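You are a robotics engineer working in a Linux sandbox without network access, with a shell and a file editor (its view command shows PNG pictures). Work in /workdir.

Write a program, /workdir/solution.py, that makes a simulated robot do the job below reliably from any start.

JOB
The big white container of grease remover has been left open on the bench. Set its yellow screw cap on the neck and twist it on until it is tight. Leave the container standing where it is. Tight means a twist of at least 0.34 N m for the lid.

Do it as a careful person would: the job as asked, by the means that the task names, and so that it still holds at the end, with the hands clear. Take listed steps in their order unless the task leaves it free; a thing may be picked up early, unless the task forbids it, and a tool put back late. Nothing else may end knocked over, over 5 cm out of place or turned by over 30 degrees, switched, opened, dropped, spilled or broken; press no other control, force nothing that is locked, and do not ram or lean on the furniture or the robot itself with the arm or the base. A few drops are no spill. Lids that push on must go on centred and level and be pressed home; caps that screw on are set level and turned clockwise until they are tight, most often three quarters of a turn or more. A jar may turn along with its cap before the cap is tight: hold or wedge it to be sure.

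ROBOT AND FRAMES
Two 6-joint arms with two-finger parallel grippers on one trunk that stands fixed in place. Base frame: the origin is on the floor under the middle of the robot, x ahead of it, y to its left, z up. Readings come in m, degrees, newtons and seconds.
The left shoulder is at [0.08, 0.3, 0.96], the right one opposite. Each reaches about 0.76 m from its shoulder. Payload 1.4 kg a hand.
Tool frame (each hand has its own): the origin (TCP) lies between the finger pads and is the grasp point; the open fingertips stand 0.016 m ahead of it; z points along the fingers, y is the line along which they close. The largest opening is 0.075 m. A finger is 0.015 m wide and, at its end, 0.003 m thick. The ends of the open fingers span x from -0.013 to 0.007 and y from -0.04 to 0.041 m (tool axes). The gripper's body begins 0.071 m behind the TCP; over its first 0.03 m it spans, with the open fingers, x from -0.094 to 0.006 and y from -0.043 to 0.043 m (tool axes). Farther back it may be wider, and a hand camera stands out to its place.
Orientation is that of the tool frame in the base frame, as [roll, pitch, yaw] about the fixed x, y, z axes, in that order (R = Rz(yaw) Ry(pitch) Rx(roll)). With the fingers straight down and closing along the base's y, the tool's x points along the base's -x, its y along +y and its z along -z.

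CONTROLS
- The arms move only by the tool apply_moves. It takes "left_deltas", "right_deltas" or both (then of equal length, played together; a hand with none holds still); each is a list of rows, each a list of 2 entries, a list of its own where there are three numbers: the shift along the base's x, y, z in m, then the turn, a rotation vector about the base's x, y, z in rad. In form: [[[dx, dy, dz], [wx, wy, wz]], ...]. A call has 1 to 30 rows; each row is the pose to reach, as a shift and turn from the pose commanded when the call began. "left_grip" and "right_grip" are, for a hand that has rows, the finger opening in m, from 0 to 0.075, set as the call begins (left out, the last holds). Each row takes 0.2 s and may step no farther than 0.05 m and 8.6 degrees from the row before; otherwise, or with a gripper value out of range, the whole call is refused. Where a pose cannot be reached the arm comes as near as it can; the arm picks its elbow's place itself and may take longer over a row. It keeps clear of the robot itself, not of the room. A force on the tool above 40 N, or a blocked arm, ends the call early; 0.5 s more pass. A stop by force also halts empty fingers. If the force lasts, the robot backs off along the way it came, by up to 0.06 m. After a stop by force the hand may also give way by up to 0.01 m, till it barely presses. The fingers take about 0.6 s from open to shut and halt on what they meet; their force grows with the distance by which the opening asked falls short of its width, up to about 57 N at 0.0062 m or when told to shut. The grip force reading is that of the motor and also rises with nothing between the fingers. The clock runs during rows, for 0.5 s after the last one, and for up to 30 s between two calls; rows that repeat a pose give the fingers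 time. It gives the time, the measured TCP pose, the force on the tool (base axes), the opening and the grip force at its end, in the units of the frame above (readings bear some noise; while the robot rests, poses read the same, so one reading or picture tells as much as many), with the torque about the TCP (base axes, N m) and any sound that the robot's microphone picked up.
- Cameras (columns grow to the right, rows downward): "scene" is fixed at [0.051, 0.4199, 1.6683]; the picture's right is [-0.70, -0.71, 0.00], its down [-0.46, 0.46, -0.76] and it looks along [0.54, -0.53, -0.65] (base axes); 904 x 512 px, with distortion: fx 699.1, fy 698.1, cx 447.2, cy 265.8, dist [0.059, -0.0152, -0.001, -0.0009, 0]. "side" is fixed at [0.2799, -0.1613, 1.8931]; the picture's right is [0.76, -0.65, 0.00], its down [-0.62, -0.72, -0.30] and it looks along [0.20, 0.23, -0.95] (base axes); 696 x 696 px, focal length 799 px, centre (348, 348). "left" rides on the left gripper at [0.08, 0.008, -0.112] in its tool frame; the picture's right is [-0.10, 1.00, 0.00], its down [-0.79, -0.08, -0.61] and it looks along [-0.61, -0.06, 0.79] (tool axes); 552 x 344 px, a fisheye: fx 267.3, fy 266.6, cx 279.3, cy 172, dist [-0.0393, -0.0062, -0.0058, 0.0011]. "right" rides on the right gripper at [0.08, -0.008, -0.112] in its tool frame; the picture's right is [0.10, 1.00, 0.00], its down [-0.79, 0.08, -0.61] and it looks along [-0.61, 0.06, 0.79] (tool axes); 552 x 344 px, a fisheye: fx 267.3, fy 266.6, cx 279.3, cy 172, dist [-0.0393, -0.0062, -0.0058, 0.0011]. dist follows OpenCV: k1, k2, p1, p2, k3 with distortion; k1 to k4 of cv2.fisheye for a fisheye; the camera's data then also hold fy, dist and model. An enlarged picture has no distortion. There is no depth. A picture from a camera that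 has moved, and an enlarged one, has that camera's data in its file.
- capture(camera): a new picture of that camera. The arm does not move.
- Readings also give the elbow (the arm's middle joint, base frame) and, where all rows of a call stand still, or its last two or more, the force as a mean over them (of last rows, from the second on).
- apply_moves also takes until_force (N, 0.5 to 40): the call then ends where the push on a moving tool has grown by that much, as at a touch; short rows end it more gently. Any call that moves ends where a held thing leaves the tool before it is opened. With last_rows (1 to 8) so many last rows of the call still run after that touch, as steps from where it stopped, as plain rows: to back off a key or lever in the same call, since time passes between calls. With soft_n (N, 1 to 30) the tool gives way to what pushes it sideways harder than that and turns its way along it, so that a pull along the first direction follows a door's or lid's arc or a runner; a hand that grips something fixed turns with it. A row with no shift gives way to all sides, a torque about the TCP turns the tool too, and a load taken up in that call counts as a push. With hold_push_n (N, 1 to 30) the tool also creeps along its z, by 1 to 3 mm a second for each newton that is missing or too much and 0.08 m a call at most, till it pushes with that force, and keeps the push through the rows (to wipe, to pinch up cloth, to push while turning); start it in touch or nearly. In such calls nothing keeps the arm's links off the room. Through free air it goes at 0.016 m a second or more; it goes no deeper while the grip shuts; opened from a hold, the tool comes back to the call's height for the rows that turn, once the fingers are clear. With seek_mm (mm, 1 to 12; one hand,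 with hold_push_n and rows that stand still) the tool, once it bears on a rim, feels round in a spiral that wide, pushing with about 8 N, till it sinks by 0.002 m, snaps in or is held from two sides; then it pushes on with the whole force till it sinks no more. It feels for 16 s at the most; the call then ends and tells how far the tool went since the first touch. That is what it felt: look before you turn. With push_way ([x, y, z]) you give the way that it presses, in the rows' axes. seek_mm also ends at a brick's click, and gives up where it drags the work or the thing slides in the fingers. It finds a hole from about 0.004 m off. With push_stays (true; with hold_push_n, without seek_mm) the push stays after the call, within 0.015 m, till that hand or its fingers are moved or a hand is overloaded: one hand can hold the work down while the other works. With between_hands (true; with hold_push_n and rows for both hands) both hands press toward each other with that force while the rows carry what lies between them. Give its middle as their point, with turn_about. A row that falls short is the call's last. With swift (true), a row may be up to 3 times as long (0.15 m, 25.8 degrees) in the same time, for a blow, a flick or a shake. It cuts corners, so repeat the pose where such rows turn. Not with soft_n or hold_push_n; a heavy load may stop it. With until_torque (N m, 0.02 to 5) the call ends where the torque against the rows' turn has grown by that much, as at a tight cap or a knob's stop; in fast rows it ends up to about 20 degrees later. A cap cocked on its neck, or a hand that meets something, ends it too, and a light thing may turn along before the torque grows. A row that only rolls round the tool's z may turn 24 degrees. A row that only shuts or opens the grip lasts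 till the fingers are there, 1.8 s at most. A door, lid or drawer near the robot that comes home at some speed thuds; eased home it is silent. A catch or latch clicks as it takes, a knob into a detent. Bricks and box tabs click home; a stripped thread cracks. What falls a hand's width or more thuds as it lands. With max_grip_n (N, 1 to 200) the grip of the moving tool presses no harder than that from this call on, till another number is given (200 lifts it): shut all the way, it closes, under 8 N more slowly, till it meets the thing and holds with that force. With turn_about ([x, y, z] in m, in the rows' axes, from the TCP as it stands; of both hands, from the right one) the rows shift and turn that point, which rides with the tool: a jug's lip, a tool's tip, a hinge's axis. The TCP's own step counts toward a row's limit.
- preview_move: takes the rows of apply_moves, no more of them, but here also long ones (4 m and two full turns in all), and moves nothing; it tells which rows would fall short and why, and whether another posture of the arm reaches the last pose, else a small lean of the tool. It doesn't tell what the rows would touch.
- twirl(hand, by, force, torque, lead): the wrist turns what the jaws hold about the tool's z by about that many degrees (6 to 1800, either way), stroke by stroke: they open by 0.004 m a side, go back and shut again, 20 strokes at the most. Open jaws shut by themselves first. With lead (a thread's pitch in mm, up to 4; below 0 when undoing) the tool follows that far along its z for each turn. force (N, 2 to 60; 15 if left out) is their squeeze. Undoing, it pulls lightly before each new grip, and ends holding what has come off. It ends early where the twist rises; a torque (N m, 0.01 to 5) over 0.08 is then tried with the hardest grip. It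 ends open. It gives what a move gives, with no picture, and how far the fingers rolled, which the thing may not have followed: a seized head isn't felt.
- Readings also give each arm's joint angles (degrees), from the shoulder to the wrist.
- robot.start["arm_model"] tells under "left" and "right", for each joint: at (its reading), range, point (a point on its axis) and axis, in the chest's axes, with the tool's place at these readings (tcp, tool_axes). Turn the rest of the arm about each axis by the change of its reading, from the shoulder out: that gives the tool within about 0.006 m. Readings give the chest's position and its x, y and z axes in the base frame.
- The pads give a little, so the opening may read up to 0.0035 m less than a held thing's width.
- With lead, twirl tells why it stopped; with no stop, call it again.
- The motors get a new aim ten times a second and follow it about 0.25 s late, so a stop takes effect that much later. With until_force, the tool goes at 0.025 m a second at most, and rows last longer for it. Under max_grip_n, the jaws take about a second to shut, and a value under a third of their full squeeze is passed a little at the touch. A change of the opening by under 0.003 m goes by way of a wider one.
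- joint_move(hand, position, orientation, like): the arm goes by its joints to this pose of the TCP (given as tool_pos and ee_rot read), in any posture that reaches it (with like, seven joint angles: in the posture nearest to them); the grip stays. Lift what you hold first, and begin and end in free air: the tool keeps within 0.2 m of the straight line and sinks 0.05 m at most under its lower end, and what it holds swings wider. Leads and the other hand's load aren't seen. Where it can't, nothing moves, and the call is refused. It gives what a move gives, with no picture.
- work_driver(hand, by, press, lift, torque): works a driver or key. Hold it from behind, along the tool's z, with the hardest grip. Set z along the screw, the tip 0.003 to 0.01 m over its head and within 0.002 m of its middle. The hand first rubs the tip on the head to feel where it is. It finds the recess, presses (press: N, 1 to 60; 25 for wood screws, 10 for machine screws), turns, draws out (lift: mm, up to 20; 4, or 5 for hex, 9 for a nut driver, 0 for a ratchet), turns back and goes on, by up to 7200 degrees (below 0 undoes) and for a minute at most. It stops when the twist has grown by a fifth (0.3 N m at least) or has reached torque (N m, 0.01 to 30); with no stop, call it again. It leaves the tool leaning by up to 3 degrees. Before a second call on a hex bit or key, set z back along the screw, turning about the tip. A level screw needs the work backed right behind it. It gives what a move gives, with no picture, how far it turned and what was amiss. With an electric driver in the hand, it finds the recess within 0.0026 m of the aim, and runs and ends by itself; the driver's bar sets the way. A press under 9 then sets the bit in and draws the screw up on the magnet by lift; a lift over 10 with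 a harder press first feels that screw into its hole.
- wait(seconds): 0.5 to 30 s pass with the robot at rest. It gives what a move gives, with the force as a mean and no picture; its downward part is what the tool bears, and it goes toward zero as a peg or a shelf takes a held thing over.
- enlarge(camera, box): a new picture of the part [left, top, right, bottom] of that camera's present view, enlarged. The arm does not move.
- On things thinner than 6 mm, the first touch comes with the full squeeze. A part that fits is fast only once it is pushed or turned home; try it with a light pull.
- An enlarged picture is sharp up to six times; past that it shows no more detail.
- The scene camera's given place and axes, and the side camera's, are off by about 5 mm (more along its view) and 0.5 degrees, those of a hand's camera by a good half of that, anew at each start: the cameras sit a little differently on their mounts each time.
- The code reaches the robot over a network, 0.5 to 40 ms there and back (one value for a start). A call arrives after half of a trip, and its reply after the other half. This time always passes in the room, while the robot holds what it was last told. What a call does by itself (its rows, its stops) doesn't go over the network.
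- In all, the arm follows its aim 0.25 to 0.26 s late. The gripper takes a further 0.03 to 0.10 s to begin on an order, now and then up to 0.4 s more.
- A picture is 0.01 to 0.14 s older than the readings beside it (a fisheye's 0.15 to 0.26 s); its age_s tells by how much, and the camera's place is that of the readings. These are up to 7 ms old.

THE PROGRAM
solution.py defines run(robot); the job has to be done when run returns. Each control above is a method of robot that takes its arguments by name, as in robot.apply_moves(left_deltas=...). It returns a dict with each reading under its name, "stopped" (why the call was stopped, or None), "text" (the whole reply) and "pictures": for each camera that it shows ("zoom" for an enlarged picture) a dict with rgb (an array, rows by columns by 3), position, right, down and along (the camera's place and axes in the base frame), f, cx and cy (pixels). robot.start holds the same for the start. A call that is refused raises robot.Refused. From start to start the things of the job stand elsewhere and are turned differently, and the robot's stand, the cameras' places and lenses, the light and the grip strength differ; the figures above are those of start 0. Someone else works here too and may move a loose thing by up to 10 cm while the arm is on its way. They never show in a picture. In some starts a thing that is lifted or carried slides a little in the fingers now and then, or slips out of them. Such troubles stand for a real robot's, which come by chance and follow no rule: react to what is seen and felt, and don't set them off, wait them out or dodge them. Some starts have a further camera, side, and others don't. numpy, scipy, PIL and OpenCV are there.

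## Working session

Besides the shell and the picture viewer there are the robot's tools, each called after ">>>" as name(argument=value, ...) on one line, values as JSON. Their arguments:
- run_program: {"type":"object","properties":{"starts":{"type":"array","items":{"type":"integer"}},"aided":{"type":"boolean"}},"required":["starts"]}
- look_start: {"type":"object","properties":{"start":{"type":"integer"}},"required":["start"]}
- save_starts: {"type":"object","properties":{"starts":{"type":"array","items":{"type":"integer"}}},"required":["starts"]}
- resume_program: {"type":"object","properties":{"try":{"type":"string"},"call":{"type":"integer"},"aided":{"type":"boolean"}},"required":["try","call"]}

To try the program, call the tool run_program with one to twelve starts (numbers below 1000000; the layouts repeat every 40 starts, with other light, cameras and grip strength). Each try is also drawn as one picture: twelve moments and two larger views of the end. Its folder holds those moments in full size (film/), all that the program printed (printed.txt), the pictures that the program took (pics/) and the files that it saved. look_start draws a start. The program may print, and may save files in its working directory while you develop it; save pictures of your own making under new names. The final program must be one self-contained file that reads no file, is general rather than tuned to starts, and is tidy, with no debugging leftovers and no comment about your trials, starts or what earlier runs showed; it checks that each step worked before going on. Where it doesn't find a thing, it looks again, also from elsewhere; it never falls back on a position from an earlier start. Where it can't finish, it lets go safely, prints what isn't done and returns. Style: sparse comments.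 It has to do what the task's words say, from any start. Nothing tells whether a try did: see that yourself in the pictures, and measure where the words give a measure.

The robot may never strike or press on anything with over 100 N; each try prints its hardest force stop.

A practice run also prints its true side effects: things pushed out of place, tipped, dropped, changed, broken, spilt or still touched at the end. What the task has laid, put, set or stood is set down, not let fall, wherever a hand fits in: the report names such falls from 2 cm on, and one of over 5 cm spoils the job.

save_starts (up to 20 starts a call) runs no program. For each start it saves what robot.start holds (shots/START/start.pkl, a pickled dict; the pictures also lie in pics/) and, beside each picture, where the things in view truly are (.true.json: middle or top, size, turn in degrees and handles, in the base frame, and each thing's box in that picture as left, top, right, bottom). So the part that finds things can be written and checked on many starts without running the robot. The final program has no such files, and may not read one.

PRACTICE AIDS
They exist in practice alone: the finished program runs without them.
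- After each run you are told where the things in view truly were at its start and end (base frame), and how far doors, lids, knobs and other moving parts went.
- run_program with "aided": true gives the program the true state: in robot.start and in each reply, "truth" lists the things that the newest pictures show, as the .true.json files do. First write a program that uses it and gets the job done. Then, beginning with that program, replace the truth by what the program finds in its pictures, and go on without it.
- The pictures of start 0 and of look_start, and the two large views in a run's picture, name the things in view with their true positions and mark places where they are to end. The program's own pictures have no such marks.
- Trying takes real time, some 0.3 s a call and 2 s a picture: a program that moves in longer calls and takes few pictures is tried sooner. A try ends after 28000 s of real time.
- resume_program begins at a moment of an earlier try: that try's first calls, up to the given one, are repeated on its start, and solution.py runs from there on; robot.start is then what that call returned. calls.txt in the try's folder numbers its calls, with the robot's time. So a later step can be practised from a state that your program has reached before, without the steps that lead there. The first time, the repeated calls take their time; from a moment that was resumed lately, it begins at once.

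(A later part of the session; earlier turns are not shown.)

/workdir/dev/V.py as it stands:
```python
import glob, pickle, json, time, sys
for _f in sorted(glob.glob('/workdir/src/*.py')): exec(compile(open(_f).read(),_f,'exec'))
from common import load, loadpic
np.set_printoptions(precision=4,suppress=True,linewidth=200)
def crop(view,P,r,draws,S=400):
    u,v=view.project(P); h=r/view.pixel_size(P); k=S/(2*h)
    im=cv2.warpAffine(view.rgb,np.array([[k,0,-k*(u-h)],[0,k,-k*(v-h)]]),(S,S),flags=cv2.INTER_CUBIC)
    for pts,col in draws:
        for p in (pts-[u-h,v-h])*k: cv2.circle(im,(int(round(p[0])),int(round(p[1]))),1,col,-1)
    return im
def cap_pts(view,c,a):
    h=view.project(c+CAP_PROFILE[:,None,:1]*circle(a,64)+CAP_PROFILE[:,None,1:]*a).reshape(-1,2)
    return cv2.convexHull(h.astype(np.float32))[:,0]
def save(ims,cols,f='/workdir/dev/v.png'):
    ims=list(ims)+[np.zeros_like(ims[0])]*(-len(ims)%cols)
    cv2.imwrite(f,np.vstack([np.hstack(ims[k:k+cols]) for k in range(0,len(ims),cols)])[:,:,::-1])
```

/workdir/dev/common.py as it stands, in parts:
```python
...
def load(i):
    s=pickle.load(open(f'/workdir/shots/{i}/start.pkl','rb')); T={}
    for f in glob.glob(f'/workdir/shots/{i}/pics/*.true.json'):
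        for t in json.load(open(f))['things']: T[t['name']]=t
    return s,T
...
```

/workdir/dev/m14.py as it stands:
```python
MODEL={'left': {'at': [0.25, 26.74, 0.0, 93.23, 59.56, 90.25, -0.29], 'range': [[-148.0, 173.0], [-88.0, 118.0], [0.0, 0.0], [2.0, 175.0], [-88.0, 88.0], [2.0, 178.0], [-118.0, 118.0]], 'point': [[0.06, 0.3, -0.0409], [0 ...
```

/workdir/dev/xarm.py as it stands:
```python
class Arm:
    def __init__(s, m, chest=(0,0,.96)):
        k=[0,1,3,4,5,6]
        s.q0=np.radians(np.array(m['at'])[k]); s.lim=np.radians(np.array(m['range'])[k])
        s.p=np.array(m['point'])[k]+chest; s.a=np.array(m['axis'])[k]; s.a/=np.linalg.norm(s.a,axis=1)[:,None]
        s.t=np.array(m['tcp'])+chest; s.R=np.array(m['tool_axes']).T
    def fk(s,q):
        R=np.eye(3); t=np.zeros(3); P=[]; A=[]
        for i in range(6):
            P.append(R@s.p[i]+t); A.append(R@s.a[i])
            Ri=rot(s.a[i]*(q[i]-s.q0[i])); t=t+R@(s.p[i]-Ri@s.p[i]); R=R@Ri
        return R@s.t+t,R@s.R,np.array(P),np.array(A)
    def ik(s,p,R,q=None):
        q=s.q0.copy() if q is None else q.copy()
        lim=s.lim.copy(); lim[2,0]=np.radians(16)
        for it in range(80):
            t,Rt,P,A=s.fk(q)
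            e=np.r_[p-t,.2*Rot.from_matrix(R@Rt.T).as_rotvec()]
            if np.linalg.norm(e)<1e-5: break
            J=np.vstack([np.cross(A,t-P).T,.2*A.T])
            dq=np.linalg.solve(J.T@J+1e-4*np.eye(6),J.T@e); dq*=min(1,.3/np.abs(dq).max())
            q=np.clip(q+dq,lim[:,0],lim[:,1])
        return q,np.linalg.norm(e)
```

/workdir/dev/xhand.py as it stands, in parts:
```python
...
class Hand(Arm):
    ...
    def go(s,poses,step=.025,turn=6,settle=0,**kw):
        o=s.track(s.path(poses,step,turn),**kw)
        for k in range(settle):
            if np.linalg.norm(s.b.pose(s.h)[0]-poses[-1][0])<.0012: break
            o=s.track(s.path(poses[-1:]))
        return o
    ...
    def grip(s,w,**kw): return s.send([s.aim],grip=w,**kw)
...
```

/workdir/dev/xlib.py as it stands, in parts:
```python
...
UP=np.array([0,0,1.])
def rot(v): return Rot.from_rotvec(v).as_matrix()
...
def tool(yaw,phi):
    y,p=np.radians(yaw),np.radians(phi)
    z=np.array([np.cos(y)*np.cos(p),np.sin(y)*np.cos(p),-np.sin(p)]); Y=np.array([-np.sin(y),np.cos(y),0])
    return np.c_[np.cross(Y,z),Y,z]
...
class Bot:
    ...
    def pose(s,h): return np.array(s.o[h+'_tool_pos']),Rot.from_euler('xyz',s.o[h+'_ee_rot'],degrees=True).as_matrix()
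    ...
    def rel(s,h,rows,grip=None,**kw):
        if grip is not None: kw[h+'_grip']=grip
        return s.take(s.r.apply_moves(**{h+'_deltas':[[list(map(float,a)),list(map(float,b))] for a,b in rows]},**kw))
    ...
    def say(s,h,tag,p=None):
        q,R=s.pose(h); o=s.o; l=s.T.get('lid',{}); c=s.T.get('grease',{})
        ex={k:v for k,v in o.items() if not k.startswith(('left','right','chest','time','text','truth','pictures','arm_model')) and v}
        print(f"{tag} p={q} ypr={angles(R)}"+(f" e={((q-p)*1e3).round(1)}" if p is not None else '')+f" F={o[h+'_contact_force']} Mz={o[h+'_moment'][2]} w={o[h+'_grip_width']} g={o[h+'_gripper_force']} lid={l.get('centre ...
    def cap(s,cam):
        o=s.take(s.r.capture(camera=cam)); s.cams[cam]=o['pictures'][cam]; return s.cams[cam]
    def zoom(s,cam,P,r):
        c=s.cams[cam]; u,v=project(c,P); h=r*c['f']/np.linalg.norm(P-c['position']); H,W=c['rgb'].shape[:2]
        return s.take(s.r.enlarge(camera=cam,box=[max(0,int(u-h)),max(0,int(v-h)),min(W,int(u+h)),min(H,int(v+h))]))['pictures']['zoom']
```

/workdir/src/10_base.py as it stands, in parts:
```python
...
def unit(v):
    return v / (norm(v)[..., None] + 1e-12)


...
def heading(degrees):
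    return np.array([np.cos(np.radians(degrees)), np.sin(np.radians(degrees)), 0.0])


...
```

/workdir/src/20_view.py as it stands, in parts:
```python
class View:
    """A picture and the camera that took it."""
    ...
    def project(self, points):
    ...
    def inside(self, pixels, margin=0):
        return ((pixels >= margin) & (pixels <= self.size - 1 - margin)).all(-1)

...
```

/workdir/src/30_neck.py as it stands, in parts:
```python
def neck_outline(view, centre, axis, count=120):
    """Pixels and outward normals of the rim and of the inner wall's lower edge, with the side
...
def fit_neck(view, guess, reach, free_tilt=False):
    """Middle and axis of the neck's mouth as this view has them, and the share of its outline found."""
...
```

View /workdir/dev/v.png

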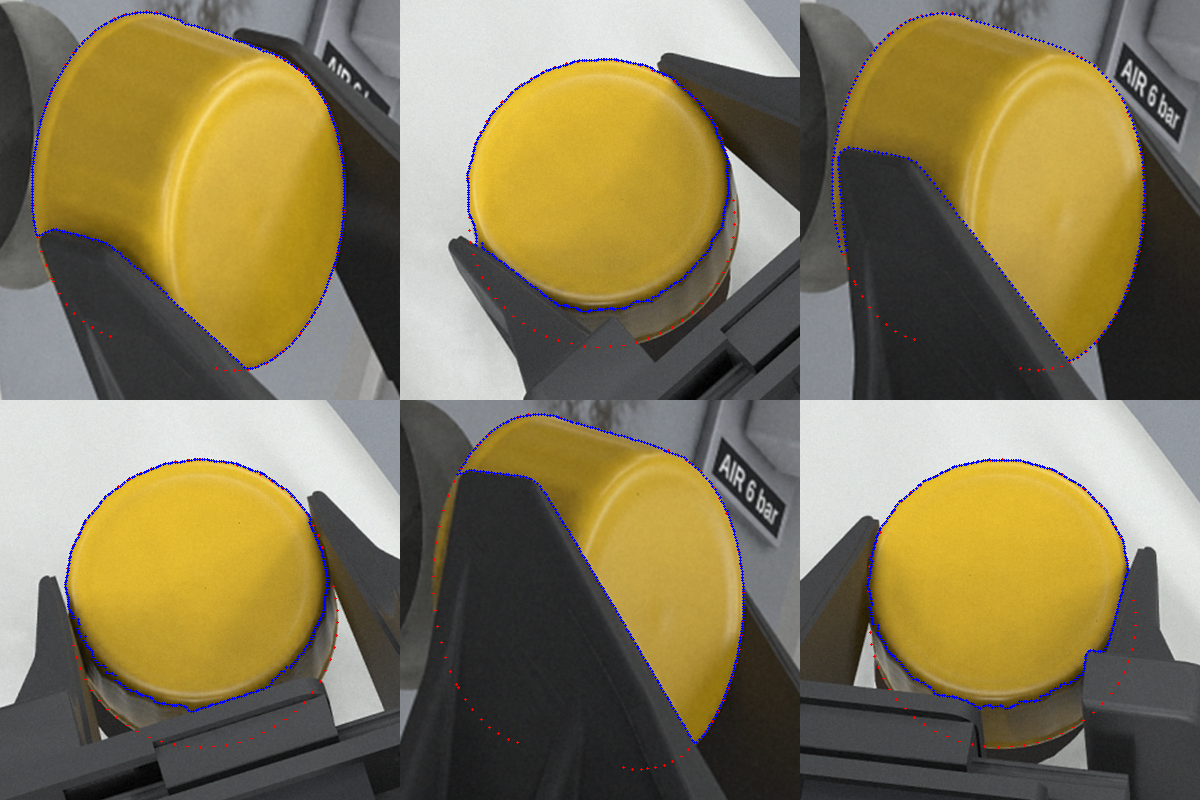

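```bash
cd /workdir/dev; cat > t3.py <<'EOF'
from V import *
import V
log=pickle.load(open('../runs/010_start14/obs.pkl','rb')); n=np.array([.611,.083,1.083]); ims=[]
for wall in (.0095,.012,.013):
  V.NECK_WALL=wall
  for k,z in enumerate(log[0]['z']):
    v=View(z); c,a,s=fit_neck(v,n,.04,k==0); print(wall,k,(c-n)*1e3,np.degrees(a[:2]),s)
    uv,_,seen,_=neck_outline(v,c,a); ims.append(crop(v,c,.03,[(uv[seen],(255,0,0))]))
save(ims,3)
EOF
python t3.py
```

```text
0.0095 0 [12.2615 16.9751 -0.1439] [-3.2293 -7.2943] 0.6855345911949685
0.0095 1 [-7.6134 -0.275   8.8605] [-0.114  -0.1348] 0.9532163742690059
0.0095 2 [-4.6578 -1.697   2.1226] [0.033 0.28 ] 0.5121951219512195
0.012 0 [10.4603 21.2698  4.8077] [-4.0981 -4.1642] 0.7515923566878981
0.012 1 [-3.9343  1.1255 -0.6883] [-2.9902 -1.014 ] 0.8947368421052632
0.012 2 [-5.4759 -2.6735  3.6813] [-0.226  -0.6248] 0.7407407407407407
0.013 0 [11.464  18.601   2.7265] [-4.4431 -3.1244] 0.9038461538461539
0.013 1 [-2.4572  1.7002 -4.5671] [-4.1073 -1.3877] 0.847953216374269
0.013 2 [  5.029   10.6128 -12.3606] [-0.92   -2.3087] 0.7222222222222222
```

View /workdir/dev/v.png

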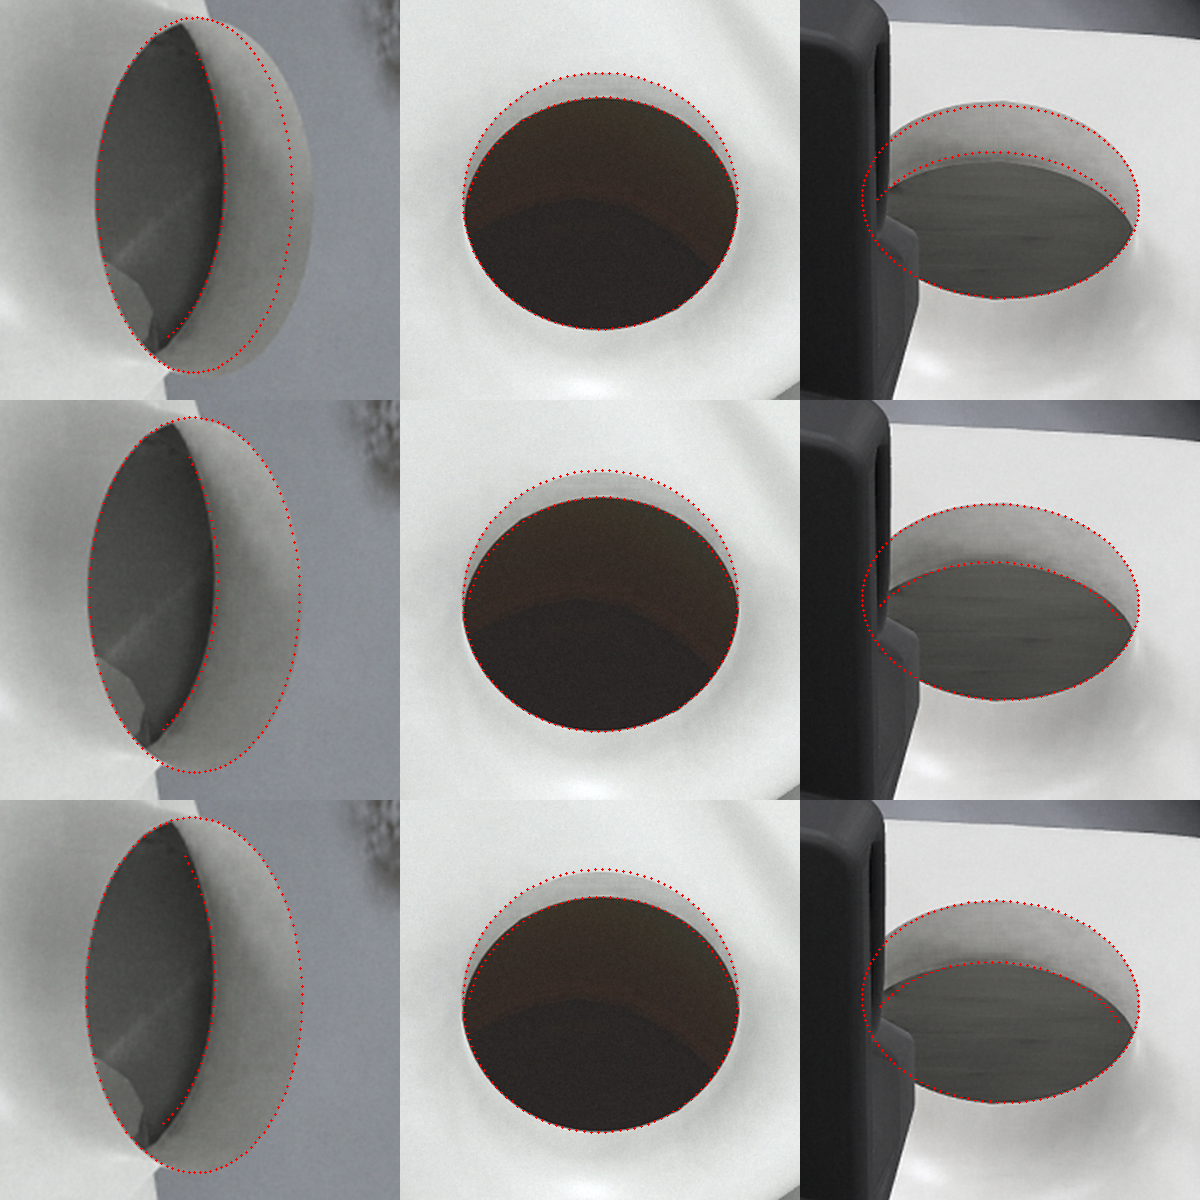

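```bash
cd /workdir/dev; cat > t4.py <<'EOF'
from V import *
import V, os
A=[];B=[];ims=[]
for i in sorted(map(int,os.listdir('../shots'))):
    s,T=load(i); j=T.get('grease remover container'); 
    if not j: continue
    n=np.array(j['centre']); n[2]=1.075; yaw=j['yaw']
    for cam in ('side','scene'):
        v=View(s['pictures'][cam]); sight=unit(v.pos-n); V.NECK_WALL=.0095 if sight[2]>.88 else .012
        if not v.inside(v.project(n),20): continue
        c,a,sh=fit_neck(v,n,.03)
        uv,_,seen,_=neck_outline(v,c,a)
        if len(ims)<48: ims.append(crop(v,n,.05,[(uv[seen][::3],(255,0,0) if sh>.8 else (0,0,255))],S=160))
        if sh<.8: continue
        lat=unit(np.cross(UP,sight)); up=np.cross(sight,lat)
        for d in (lat,up):
            A.append([d@heading(yaw),d@heading(yaw+90),d[2]]); B.append((c-n)@d)
A=np.array(A);B=np.array(B); x=np.linalg.lstsq(A,B,rcond=None)[0]; r=B-A@x
print(len(B),x*1e3,r.std()*1e3,np.sqrt(np.diag(np.linalg.inv(A.T@A)))*r.std()*1e3)
save(ims,8)
EOF
python t4.py
```

```text
70 [ 1.0328 -0.5276 -3.3425] 5.241347946520199 [1.0039 0.9638 1.5926]
```

View /workdir/dev/v.png

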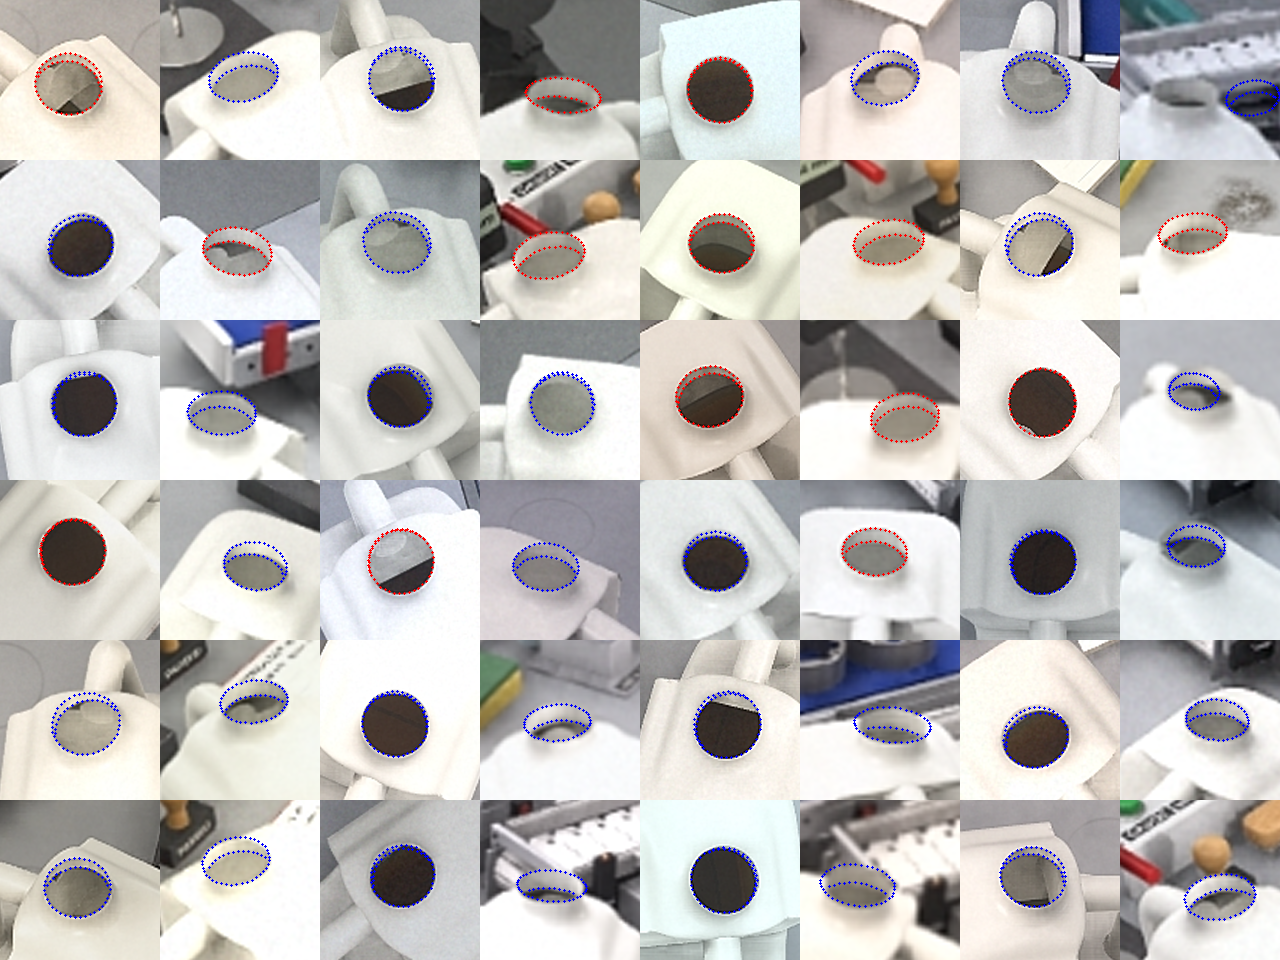

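```bash
cd /workdir; cat > dev/e7.py <<'EOF'
def run(robot):
    b=Bot(robot); h='right'; H=Hand(b,h,MODEL[h],[0.46853812132145733,0.8155444240048698,0.8774737069650609,0.05098278785150532,0.999671937199903,-0.09389267196811978])
    b.cap('side')
    n=np.array(b.T['grease']['centre']); n[2]=1.083; yaw=34.8
    def ori(y,ph,ro): 
        R=tool(y,ph); return rot(R[:,2]*np.radians(ro))@R
    p=b.pose(h)[0]+.004*UP; R=ori(yaw+25,9,5)
    H.go([(p,R)],settle=1); b.say(h,'level',p)
    for k in range(3):
        p=b.pose(h)[0]+n+.018*UP-b.T['lid']['centre']
        H.go([(p,R)],settle=1); b.say(h,'hover',p)
    for k in range(5):
        p=p-.003*UP; H.go([(p,R)]); b.say(h,'down',p)
    print(H.aim.tolist())
    o=b.rel(h,[([0,0,0],[0,0,0])]*2,hold_push_n=4,seek_mm=5,push_way=[0,0,-1]); b.say(h,'seek'); print(o['text'][-600:])
    b.zoom('side',n,.06); b.cap('left'); b.zoom('left',n,.06)
EOF
cat dev/xlib.py dev/xarm.py dev/xhand.py dev/m14.py dev/e7.py > solution.py
```

```text
(no output)
```

>>> resume_program(try="runs/010_start14", call=80, aided=true)

```text
start 14: the program ran to its end; ended at 86 s after 16 calls; force stops 0; side effects: degreaser/cap is still touched; picture: runs/012_start14/film.png
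truly, at the start (base frame, m): grease remover container middle [0.611, 0.083, 0.941], turned -128.0 degrees; lid middle [0.54, -0.09, 0.811], turned -90.0 degrees; tool drawer middle [0.653, -0.13, 0.687], slid to 0.0 (shut 0.0, open 0.36)
truly, at the end (base frame, m): grease remover container middle [0.611, 0.083, 0.941], turned -128.0 degrees; lid middle [0.614, 0.084, 1.102], turned -50.0 degrees; height gauge lever middle [0.898, 0.007, 0.938], turned to -0.0 degrees (shut 0.0, open 60.0); gauge platen middle [0.9, 0.05, 0.838], slid to -0.0 (shut 0.0, open 0.055); height gauge middle [0.92, 0.05, 0.905], turned -90.0 degrees; inspection pad middle [0.812, -0.15, 0.804], turned -87.0 degrees; rubber stamp middle [0.92, -0.095, 0.839], turned -90.0 degrees
truly, parts that move: tool drawer slides from 0 (shut) to 360 (open) mm: 0 at the start, 0 to 0 on the way, 0 at the end; height gauge lever turns from 0 (shut) to 60 (open) degrees: -0 at the start, -0 to -0 on the way, -0 at the end; gauge platen slides from 0 (shut) to 55 (open) mm: -0 at the start, -0 to -0 on the way, -0 at the end
2.4] Mz=-0.03 w=0.0469 g=24.9 lid=[0.611 0.084 1.102] y-48.0 t1 jug=[0.611 0.083] y-128.0 t0 
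hover p=[0.615  0.0764 1.0938] ypr=[58.9  8.9  4.8] e=[-0.6  0.2 -0.6] F=[13.1 6.8 3.2] Mz=-0.08 w=0.0469 g=24.8 lid=[0.61 0.083 1.1] y-48.0 t1 jug=[0.611 0.083] y-128.0 t0 
hover p=[0.6149 0.0765 1.0925] ypr=[58.9  9.3  5.1] e=[-1.1  0.1 -2.3] F=[-6.7 -2.5 -2.2] Mz=0.0 w=0.0469 g=25.0 lid=[0.61 0.083 1.1] y-48.0 t1 jug=[0.611 0.083] y-128.0 t0 
down p=[0.6158 0.0768 1.0868] ypr=[58.9  9.3  5.3] e=[-0.2  0.4 -5. ] F=[-10.4 -4.9 -2.4] Mz=-0.01 w=0.0469 g=25.1 lid=[0.611 0.083 1.095] y-48.0 t1 jug=[0.611 0.083] y-128.0 t0 
down p=[0.6158 0.077  1.0912] ypr=[59.1  8.8  4.8] e=[-0.2  0.6  2.4] F=[11.4 5.7 2.6] Mz=0.02 w=0.0469 g=24.7 lid=[0.612 0.082 1.098] y-48.0 t1 jug=[0.611 0.083] y-128.0 t0 
down p=[0.6158 0.0757 1.0872] ypr=[59.1  8.9  4.8] e=[-0.2 -0.7  1.4] F=[11.7 6.4 4.0] Mz=-0.04 w=0.0469 g=25.1 lid=[0.611 0.082 1.094] y-48.0 t1 jug=[0.611 0.083] y-128.0 t0 
down p=[0.6165 0.0776 1.0864] ypr=[59.2  8.1  4.3] e=[0.5 1.2 3.6] F=[7.7 3.8 3.9] Mz=0.04 w=0.0469 g=25.0 lid=[0.612 0.083 1.094] y-48.0 t1 jug=[0.611 0.083] y-128.0 t0 
down p=[0.6175 0.078  1.0857] ypr=[59.1  7.5  4.2] e=[1.5 1.6 5.9] F=[-3.5 -2.0 -0.3] Mz=0.03 w=0.0469 g=24.7 lid=[0.613 0.083 1.094] y-48.0 t1 jug=[0.611 0.083] y-128.0 t0 
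[0.4596737160313464, 0.8223007442494804, 0.9165874056356098, 0.03785520918758292, 1.0005705462454282, -0.016029550220368134]
seek p=[0.6212 0.079  1.0923] ypr=[57.  -4.5 -3.2] F=[0.2 0.8 0.8] Mz=-0.06 w=0.0469 g=25.2 lid=[0.614 0.084 1.102] y-50.0 t15 jug=[0.611 0.083] y-128.0 t0 {'stopped': 'stopped in row 2 (right hand): the arm was blocked; the commanded pose is now the measured one', 'the right tool went since the first touch': [-0.0003, 0.0006, 0.0062], 'stops so far': 1, 'stopped in row 2 (right hand)': 'the arm was blocked; the commanded pose is now the measured one'}
act_force: [0.2, 0.8, 0.8]
right_mean force: [2.99, 1.85, 5.88]
right_moment: [0.04, -0.06, -0.06]
right_grip_width: 0.0469
right_gripper_force: 25.2
right_joint angles: [27.0, 43.4, 0.0, 68.4, -26.9, 59.8, -0.6]
right_elbow: [0.239, -0.2091, 1.1521]
right joints allow a turn about the tool's z of: [110.0, -110.0]
the right tool went since the first touch: [-0.0003, 0.0006, 0.0062]
chest position: [-0.0001, -0.0001, 0.96]
chest axes: [[1.0, 0.0, 0.0], [0.0, 1.0, 0.0], [0.0, 0.0, 1.0]]
stops so far: 1
stopped in row 2 (right hand): the arm was blocked; the commanded pose is now the measured one
```

```bash
cd /workdir; cat runs/012_start14/calls.txt | tail -8 | cut -c1-150; cat > dev/e8.py <<'EOF'
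def run(robot):
    b=Bot(robot); h='right'; H=Hand(b,h,MODEL[h],[0.46853812132145733,0.8155444240048698,0.8774737069650609,0.05098278785150532,0.999671937199903,-0.09389267196811978])
    b.cap('side')
    n=np.array(b.T['grease']['centre']); n[2]=1.083; yaw=34.8
    def ori(y,ph,ro): 
        R=tool(y,ph); return rot(R[:,2]*np.radians(ro))@R
    p=b.pose(h)[0]+.004*UP; R=ori(yaw+25,9,5)
    H.go([(p,R)],settle=1); b.say(h,'level',p)
    for k in range(2):
        p=b.pose(h)[0]+n+.018*UP-b.T['lid']['centre']
        H.go([(p,R)],settle=1); b.say(h,'hover',p)
    p0=p-.011*UP; H.go([(p0,R)]); b.say(h,'down',p0)
    for k in range(40):
        r=.001+.005*k/40; a=k*.6; p=p0+r*np.array([np.cos(a),np.sin(a),0])
        H.go([(p,R)]); l=b.T['lid']; print(k,((p-p0)*1e3).round(1),((b.pose(h)[0]-p0)*1e3).round(1),((l['centre']-n)*1e3).round(),l['tilt'],b.o.get('heard'))
        if l['centre'][2]<1.092: break
    for k in range(6):
        p=p-.004*UP; H.go([(p,R)]); b.say(h,'down',p)
    print(H.aim.tolist())
    b.zoom('side',n,.06); b.cap('left'); b.zoom('left',n,.06)
EOF
cat dev/xlib.py dev/xarm.py dev/xhand.py dev/m14.py dev/e8.py > solution.py
```

```text
89 63.7 s apply_moves
90 64.4 s apply_moves
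91 65.1 s apply_moves
92 65.8 s apply_moves
93 85.9 s apply_moves
94 85.9 s enlarge
95 85.9 s capture
96 85.9 s enlarge
```

>>> resume_program(try="runs/010_start14", call=80, aided=true)

```text
start 14: the program ran to its end; ended at 66 s after 16 calls; force stops 0; side effects: degreaser/cap is still touched; picture: runs/013_start14/film.png
truly, at the start (base frame, m): grease remover container middle [0.611, 0.083, 0.941], turned -128.0 degrees; lid middle [0.54, -0.09, 0.811], turned -90.0 degrees; tool drawer middle [0.653, -0.13, 0.687], slid to 0.0 (shut 0.0, open 0.36)
truly, at the end (base frame, m): grease remover container middle [0.611, 0.083, 0.942], turned -128.0 degrees; lid middle [0.611, 0.083, 1.079], turned -47.0 degrees; height gauge lever middle [0.898, 0.007, 0.938], turned to -0.0 degrees (shut 0.0, open 60.0); gauge platen middle [0.9, 0.05, 0.838], slid to -0.0 (shut 0.0, open 0.055); height gauge middle [0.92, 0.05, 0.905], turned -90.0 degrees; inspection pad middle [0.812, -0.15, 0.804], turned -87.0 degrees; rubber stamp middle [0.92, -0.095, 0.839], turned -90.0 degrees; height gauge zero button middle [0.985, 0.095, 0.839], slid to -0.0 (shut 0.0, open 0.004); tool drawer middle [0.653, -0.13, 0.687], slid to 0.0 (shut 0.0, open 0.36)
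truly, parts that move: tool drawer slides from 0 (shut) to 360 (open) mm: 0 at the start, 0 to 0 on the way, 0 at the end; height gauge lever turns from 0 (shut) to 60 (open) degrees: -0 at the start, -0 to -0 on the way, -0 at the end; gauge platen slides from 0 (shut) to 55 (open) mm: -0 at the start, -0 to -0 on the way, -0 at the end; height gauge zero button slides from 0 (shut) to 4 (open) mm: -0 at the start, -0 to -0 on the way, -0 at the end
level p=[0.615  0.0788 1.0983] ypr=[59.   8.9  5.2] e=[ 0.1  0.1 -0.5] F=[2.8 0.6 1.6] Mz=-0.04 w=0.0469 g=25.0 lid=[0.61 0.085 1.106] y-48.0 t1 jug=[0.611 0.083] y-128.0 t0 
hover p=[0.6154 0.0774 1.0901] ypr=[59.   9.3  5.3] e=[-0.6  0.6 -3.2] F=[-4.4 -2.7 -1.8] Mz=-0.04 w=0.0469 g=24.9 lid=[0.61 0.084 1.097] y-48.0 t1 jug=[0.611 0.083] y-128.0 t0 
hover p=[0.6164 0.0768 1.0932] ypr=[59.2  9.2  5. ] e=[ 0.   0.4 -0.9] F=[6.6 3.3 3.2] Mz=-0.03 w=0.0469 g=25.1 lid=[0.611 0.083 1.101] y-48.0 t1 jug=[0.611 0.083] y-128.0 t0 
down p=[0.6166 0.0767 1.0859] ypr=[59.1  9.   4.9] e=[0.2 0.3 2.8] F=[7.3 3.7 1.7] Mz=0.0 w=0.0469 g=24.7 lid=[0.612 0.083 1.093] y-48.0 t1 jug=[0.611 0.083] y-128.0 t0 
0 [1. 0. 0.] [ 0.5  0.  -0.1] [1. 0. 7.] 1 None
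down p=[0.6163 0.0765 1.0764] ypr=[59.2  9.2  5.2] e=[-1.1  0.1 -2.7] F=[7.8 4.7 2.2] Mz=-0.04 w=0.0469 g=24.6 lid=[0.612 0.083 1.083] y-48.0 t1 jug=[0.611 0.083] y-128.0 t0 
down p=[0.617  0.0765 1.0748] ypr=[59.1  9.2  5.1] e=[-0.4  0.1 -0.3] F=[3.3 2.1 2.7] Mz=-0.03 w=0.0469 g=24.7 lid=[0.612 0.083 1.082] y-48.0 t1 jug=[0.611 0.083] y-128.0 t0 
down p=[0.616  0.0764 1.0716] ypr=[59.3  9.1  5.1] e=[-1.4  0.   0.5] F=[9.4 3.8 2.2] Mz=-0.09 w=0.0469 g=24.9 lid=[0.611 0.083 1.078] y-47.0 t0 jug=[0.611 0.083] y-128.0 t0 
down p=[0.6165 0.0769 1.0702] ypr=[59.6  8.8  5. ] e=[-0.9  0.5  3.1] F=[2.3 1.1 4.1] Mz=-0.09 w=0.0469 g=25.1 lid=[0.611 0.083 1.078] y-47.0 t0 jug=[0.611 0.083] y-128.0 t0 
down p=[0.6154 0.078  1.0707] ypr=[59.7  8.3  4.9] e=[-2.   1.6  7.6] F=[5.0 2.4 2.6] Mz=0.05 w=0.0469 g=24.8 lid=[0.611 0.083 1.078] y-47.0 t0 jug=[0.611 0.083] y-128.0 t0 
down p=[0.6159 0.0785 1.0696] ypr=[59.9  7.5  4.9] e=[-1.5  2.1 10.5] F=[3.4 -0.1 5.2] Mz=-0.12 w=0.0469 g=25.1 lid=[0.611 0.083 1.079] y-47.0 t0 jug=[0.611 0.083] y-128.0 t0 
[0.45947439368553555, 0.8291667080153815, 0.9956199383940025, -0.052563331960470264, 0.9994337548743878, -0.02012302955532088]
```

```bash
cd /workdir; cut -c1-200 $(ls -d runs/* | tail -1)/printed.txt
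```

```text
level p=[0.615  0.0788 1.0983] ypr=[59.   8.9  5.2] e=[ 0.1  0.1 -0.5] F=[2.8 0.6 1.6] Mz=-0.04 w=0.0469 g=25.0 lid=[0.61 0.085 1.106] y-48.0 t1 jug=[0.611 0.083] y-128.0 t0 
hover p=[0.6154 0.0774 1.0901] ypr=[59.   9.3  5.3] e=[-0.6  0.6 -3.2] F=[-4.4 -2.7 -1.8] Mz=-0.04 w=0.0469 g=24.9 lid=[0.61 0.084 1.097] y-48.0 t1 jug=[0.611 0.083] y-128.0 t0 
hover p=[0.6164 0.0768 1.0932] ypr=[59.2  9.2  5. ] e=[ 0.   0.4 -0.9] F=[6.6 3.3 3.2] Mz=-0.03 w=0.0469 g=25.1 lid=[0.611 0.083 1.101] y-48.0 t1 jug=[0.611 0.083] y-128.0 t0 
down p=[0.6166 0.0767 1.0859] ypr=[59.1  9.   4.9] e=[0.2 0.3 2.8] F=[7.3 3.7 1.7] Mz=0.0 w=0.0469 g=24.7 lid=[0.612 0.083 1.093] y-48.0 t1 jug=[0.611 0.083] y-128.0 t0 
0 [1. 0. 0.] [ 0.5  0.  -0.1] [1. 0. 7.] 1 None
down p=[0.6163 0.0765 1.0764] ypr=[59.2  9.2  5.2] e=[-1.1  0.1 -2.7] F=[7.8 4.7 2.2] Mz=-0.04 w=0.0469 g=24.6 lid=[0.612 0.083 1.083] y-48.0 t1 jug=[0.611 0.083] y-128.0 t0 
down p=[0.617  0.0765 1.0748] ypr=[59.1  9.2  5.1] e=[-0.4  0.1 -0.3] F=[3.3 2.1 2.7] Mz=-0.03 w=0.0469 g=24.7 lid=[0.612 0.083 1.082] y-48.0 t1 jug=[0.611 0.083] y-128.0 t0 
down p=[0.616  0.0764 1.0716] ypr=[59.3  9.1  5.1] e=[-1.4  0.   0.5] F=[9.4 3.8 2.2] Mz=-0.09 w=0.0469 g=24.9 lid=[0.611 0.083 1.078] y-47.0 t0 jug=[0.611 0.083] y-128.0 t0 
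down p=[0.6165 0.0769 1.0702] ypr=[59.6  8.8  5. ] e=[-0.9  0.5  3.1] F=[2.3 1.1 4.1] Mz=-0.09 w=0.0469 g=25.1 lid=[0.611 0.083 1.078] y-47.0 t0 jug=[0.611 0.083] y-128.0 t0 
down p=[0.6154 0.078  1.0707] ypr=[59.7  8.3  4.9] e=[-2.   1.6  7.6] F=[5.0 2.4 2.6] Mz=0.05 w=0.0469 g=24.8 lid=[0.611 0.083 1.078] y-47.0 t0 jug=[0.611 0.083] y-128.0 t0 
down p=[0.6159 0.0785 1.0696] ypr=[59.9  7.5  4.9] e=[-1.5  2.1 10.5] F=[3.4 -0.1 5.2] Mz=-0.12 w=0.0469 g=25.1 lid=[0.611 0.083 1.079] y-47.0 t0 jug=[0.611 0.083] y-128.0 t0 
[0.45947439368553555, 0.8291667080153815, 0.9956199383940025, -0.052563331960470264, 0.9994337548743878, -0.02012302955532088]
```

```bash
cd /workdir; tail -4 runs/013_start14/calls.txt; cat > dev/e9.py <<'EOF'
def run(robot):
    b=Bot(robot); h='right'; H=Hand(b,h,MODEL[h],[0.45947439368553555, 0.8291667080153815, 0.9956199383940025, -0.052563331960470264, 0.9994337548743878, -0.02012302955532088])
    b.cap('side')
    n=np.array(b.T['grease']['centre']); n[2]=1.083; yaw=34.8
    def ori(y,ph=9,ro=5): 
        R=tool(y,ph); return rot(R[:,2]*np.radians(ro))@R
    p0=np.array([.616,.0765,1.071])
    H.go([(p0,ori(yaw+25))]); b.say(h,'relax',p0)
    off=ori(yaw+25).T@(b.T['lid']['centre']-b.pose(h)[0]); print(off); c=np.array(b.T['lid']['centre'])
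    def at(a,dz=0): R=ori(yaw+a); return c+dz*UP-R@off,R
    for s in range(12):
        for a in (0,-25):
            H.go([at(a,-.002)]); b.say(h,f'turn{s}',at(a)[0])
        H.grip(.06); b.say(h,'open',at(-25)[0])
        c[2]=b.T['lid']['centre'][2]
        H.go([at(0),at(25)],settle=1); b.say(h,'back',at(25)[0]); H.grip(0,max_grip_n=40); b.say(h,'shut',at(25)[0]); print(H.aim.tolist())
    b.zoom('side',n,.06); b.cap('left'); b.zoom('left',n,.06)
EOF
cat dev/xlib.py dev/xarm.py dev/xhand.py dev/m14.py dev/e9.py > solution.py
```

```text
93 66.4 s apply_moves
94 66.4 s enlarge
95 66.4 s capture
96 66.5 s enlarge
```

>>> resume_program(try="runs/013_start14", call=93, aided=true)

```text
start 14: the program ran to its end; ended at 168 s after 71 calls; force stops 0; side effects: degreaser/cap is still touched; picture: runs/014_start14/film.png
truly, at the start (base frame, m): grease remover container middle [0.611, 0.083, 0.941], turned -128.0 degrees; lid middle [0.54, -0.09, 0.811], turned -90.0 degrees; tool drawer middle [0.653, -0.13, 0.687], slid to 0.0 (shut 0.0, open 0.36)
truly, at the end (base frame, m): grease remover container middle [0.581, 0.074, 0.941], turned -89.0 degrees; lid middle [0.581, 0.074, 1.076], turned 92.0 degrees; height gauge lever middle [0.898, 0.007, 0.938], turned to -0.0 degrees (shut 0.0, open 60.0); gauge platen middle [0.9, 0.05, 0.838], slid to -0.0 (shut 0.0, open 0.055); height gauge middle [0.92, 0.05, 0.905], turned -90.0 degrees; inspection pad middle [0.812, -0.15, 0.804], turned -87.0 degrees
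truly, parts that move: tool drawer slides from 0 (shut) to 360 (open) mm: 0 at the start, 0 to 0 on the way, 0 at the end; height gauge lever turns from 0 (shut) to 60 (open) degrees: -0 at the start, -0 to -0 on the way, -0 at the end; gauge platen slides from 0 (shut) to 55 (open) mm: -0 at the start, -0 to -0 on the way, -0 at the end; height gauge zero button slides from 0 (shut) to 4 (open) mm: -0 at the start, -0 to -0 on the way, -0 at the end
.0 t0 jug=[0.587 0.074] y11.0 t0 
back p=[0.6103 0.0832 1.0702] ypr=[59.9  8.8  5.4] e=[-4.3  5.4  1.5] F=[1.2 2.2 1.4] Mz=-0.06 w=0.0595 g=0.1 lid=[0.587 0.074 1.076] y-167.0 t0 jug=[0.587 0.074] y11.0 t0 
shut p=[0.6047 0.0872 1.0686] ypr=[61.3  9.   5.9] e=[-9.9  9.4 -0.1] F=[0.9 2.1 1.7] Mz=-0.1 w=0.0439 g=36.1 lid=[0.588 0.074 1.076] y-167.0 t0 jug=[0.588 0.074] y11.0 t0 
[0.4614560536294387, 0.8083737775039496, 0.9744347022137962, -0.012661574760324507, 1.0040150050394578, -0.019088589741579697]
turn10 p=[0.6082 0.0826 1.0688] ypr=[36.5  8.8  5. ] e=[-3.9  5.8  0.1] F=[5.5 3.0 0.1] Mz=0.57 w=0.0439 g=35.8 lid=[0.586 0.072 1.076] y168.0 t0 jug=[0.586 0.072] y-14.0 t0 
turn10 p=[0.6096 0.0783 1.0685] ypr=[11.2  8.6  3.7] e=[ 0.3  1.4 -0.2] F=[-5.0 -6.0 0.5] Mz=0.48 w=0.0439 g=35.9 lid=[0.584 0.075 1.076] y143.0 t0 jug=[0.584 0.075] y-38.0 t0 
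open p=[0.6107 0.0755 1.0683] ypr=[9.1 8.8 5. ] e=[ 1.4 -1.4 -0.4] F=[-8.1 -9.1 -3.1] Mz=0.11 w=0.0598 g=0.0 lid=[0.584 0.075 1.076] y143.0 t0 jug=[0.584 0.075] y-38.0 t0 
back p=[0.6087 0.0856 1.0706] ypr=[60.4  8.6  5.3] e=[-5.9  7.8  1.9] F=[0.3 2.9 0.6] Mz=-0.13 w=0.0602 g=0.8 lid=[0.584 0.075 1.076] y143.0 t0 jug=[0.584 0.075] y-38.0 t0 
shut p=[0.6026 0.0898 1.0698] ypr=[61.8  8.8  5.9] e=[-12.   12.    1.1] F=[0.4 2.8 -0.2] Mz=-0.14 w=0.0435 g=36.3 lid=[0.584 0.075 1.076] y143.0 t0 jug=[0.584 0.075] y-38.0 t0 
[0.461456102262723, 0.790864189171407, 0.9744387850590825, -0.022438154217633805, 1.0040153632700362, -0.019088524773714113]
turn11 p=[0.608  0.0815 1.0687] ypr=[36.4  8.9  4.9] e=[-4.1  4.7  0. ] F=[5.9 2.6 3.8] Mz=0.6 w=0.0435 g=36.5 lid=[0.584 0.069 1.076] y117.0 t0 jug=[0.584 0.069] y-63.0 t0 
turn11 p=[0.6091 0.0783 1.0688] ypr=[11.   8.9  3.7] e=[-0.2  1.4  0.1] F=[-7.7 -8.0 0.4] Mz=0.57 w=0.0435 g=36.5 lid=[0.581 0.074 1.076] y92.0 t0 jug=[0.581 0.074] y-89.0 t0 
open p=[0.6096 0.0764 1.0674] ypr=[9.5 9.2 4.9] e=[ 0.3 -0.5 -1.3] F=[-5.2 -5.1 -1.6] Mz=0.1 w=0.0595 g=0.1 lid=[0.581 0.074 1.076] y92.0 t0 jug=[0.581 0.074] y-89.0 t0 
back p=[0.6069 0.0874 1.0706] ypr=[60.9  8.6  5.3] e=[-7.7  9.6  1.9] F=[6.7 6.2 0.9] Mz=-0.12 w=0.0598 g=1.4 lid=[0.581 0.074 1.076] y92.0 t0 jug=[0.581 0.074] y-89.0 t0 
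shut p=[0.6007 0.0914 1.0699] ypr=[62.5  8.7  5.9] e=[-13.9  13.6   1.2] F=[0.4 3.3 0.9] Mz=-0.22 w=0.0432 g=32.3 lid=[0.581 0.074 1.076] y92.0 t0 jug=[0.581 0.074] y-89.0 t0 
[0.4614562800218319, 0.7908574763200448, 0.9744548860041107, -0.01267769121299413, 1.004016712036745, -0.019086805717766532]
```

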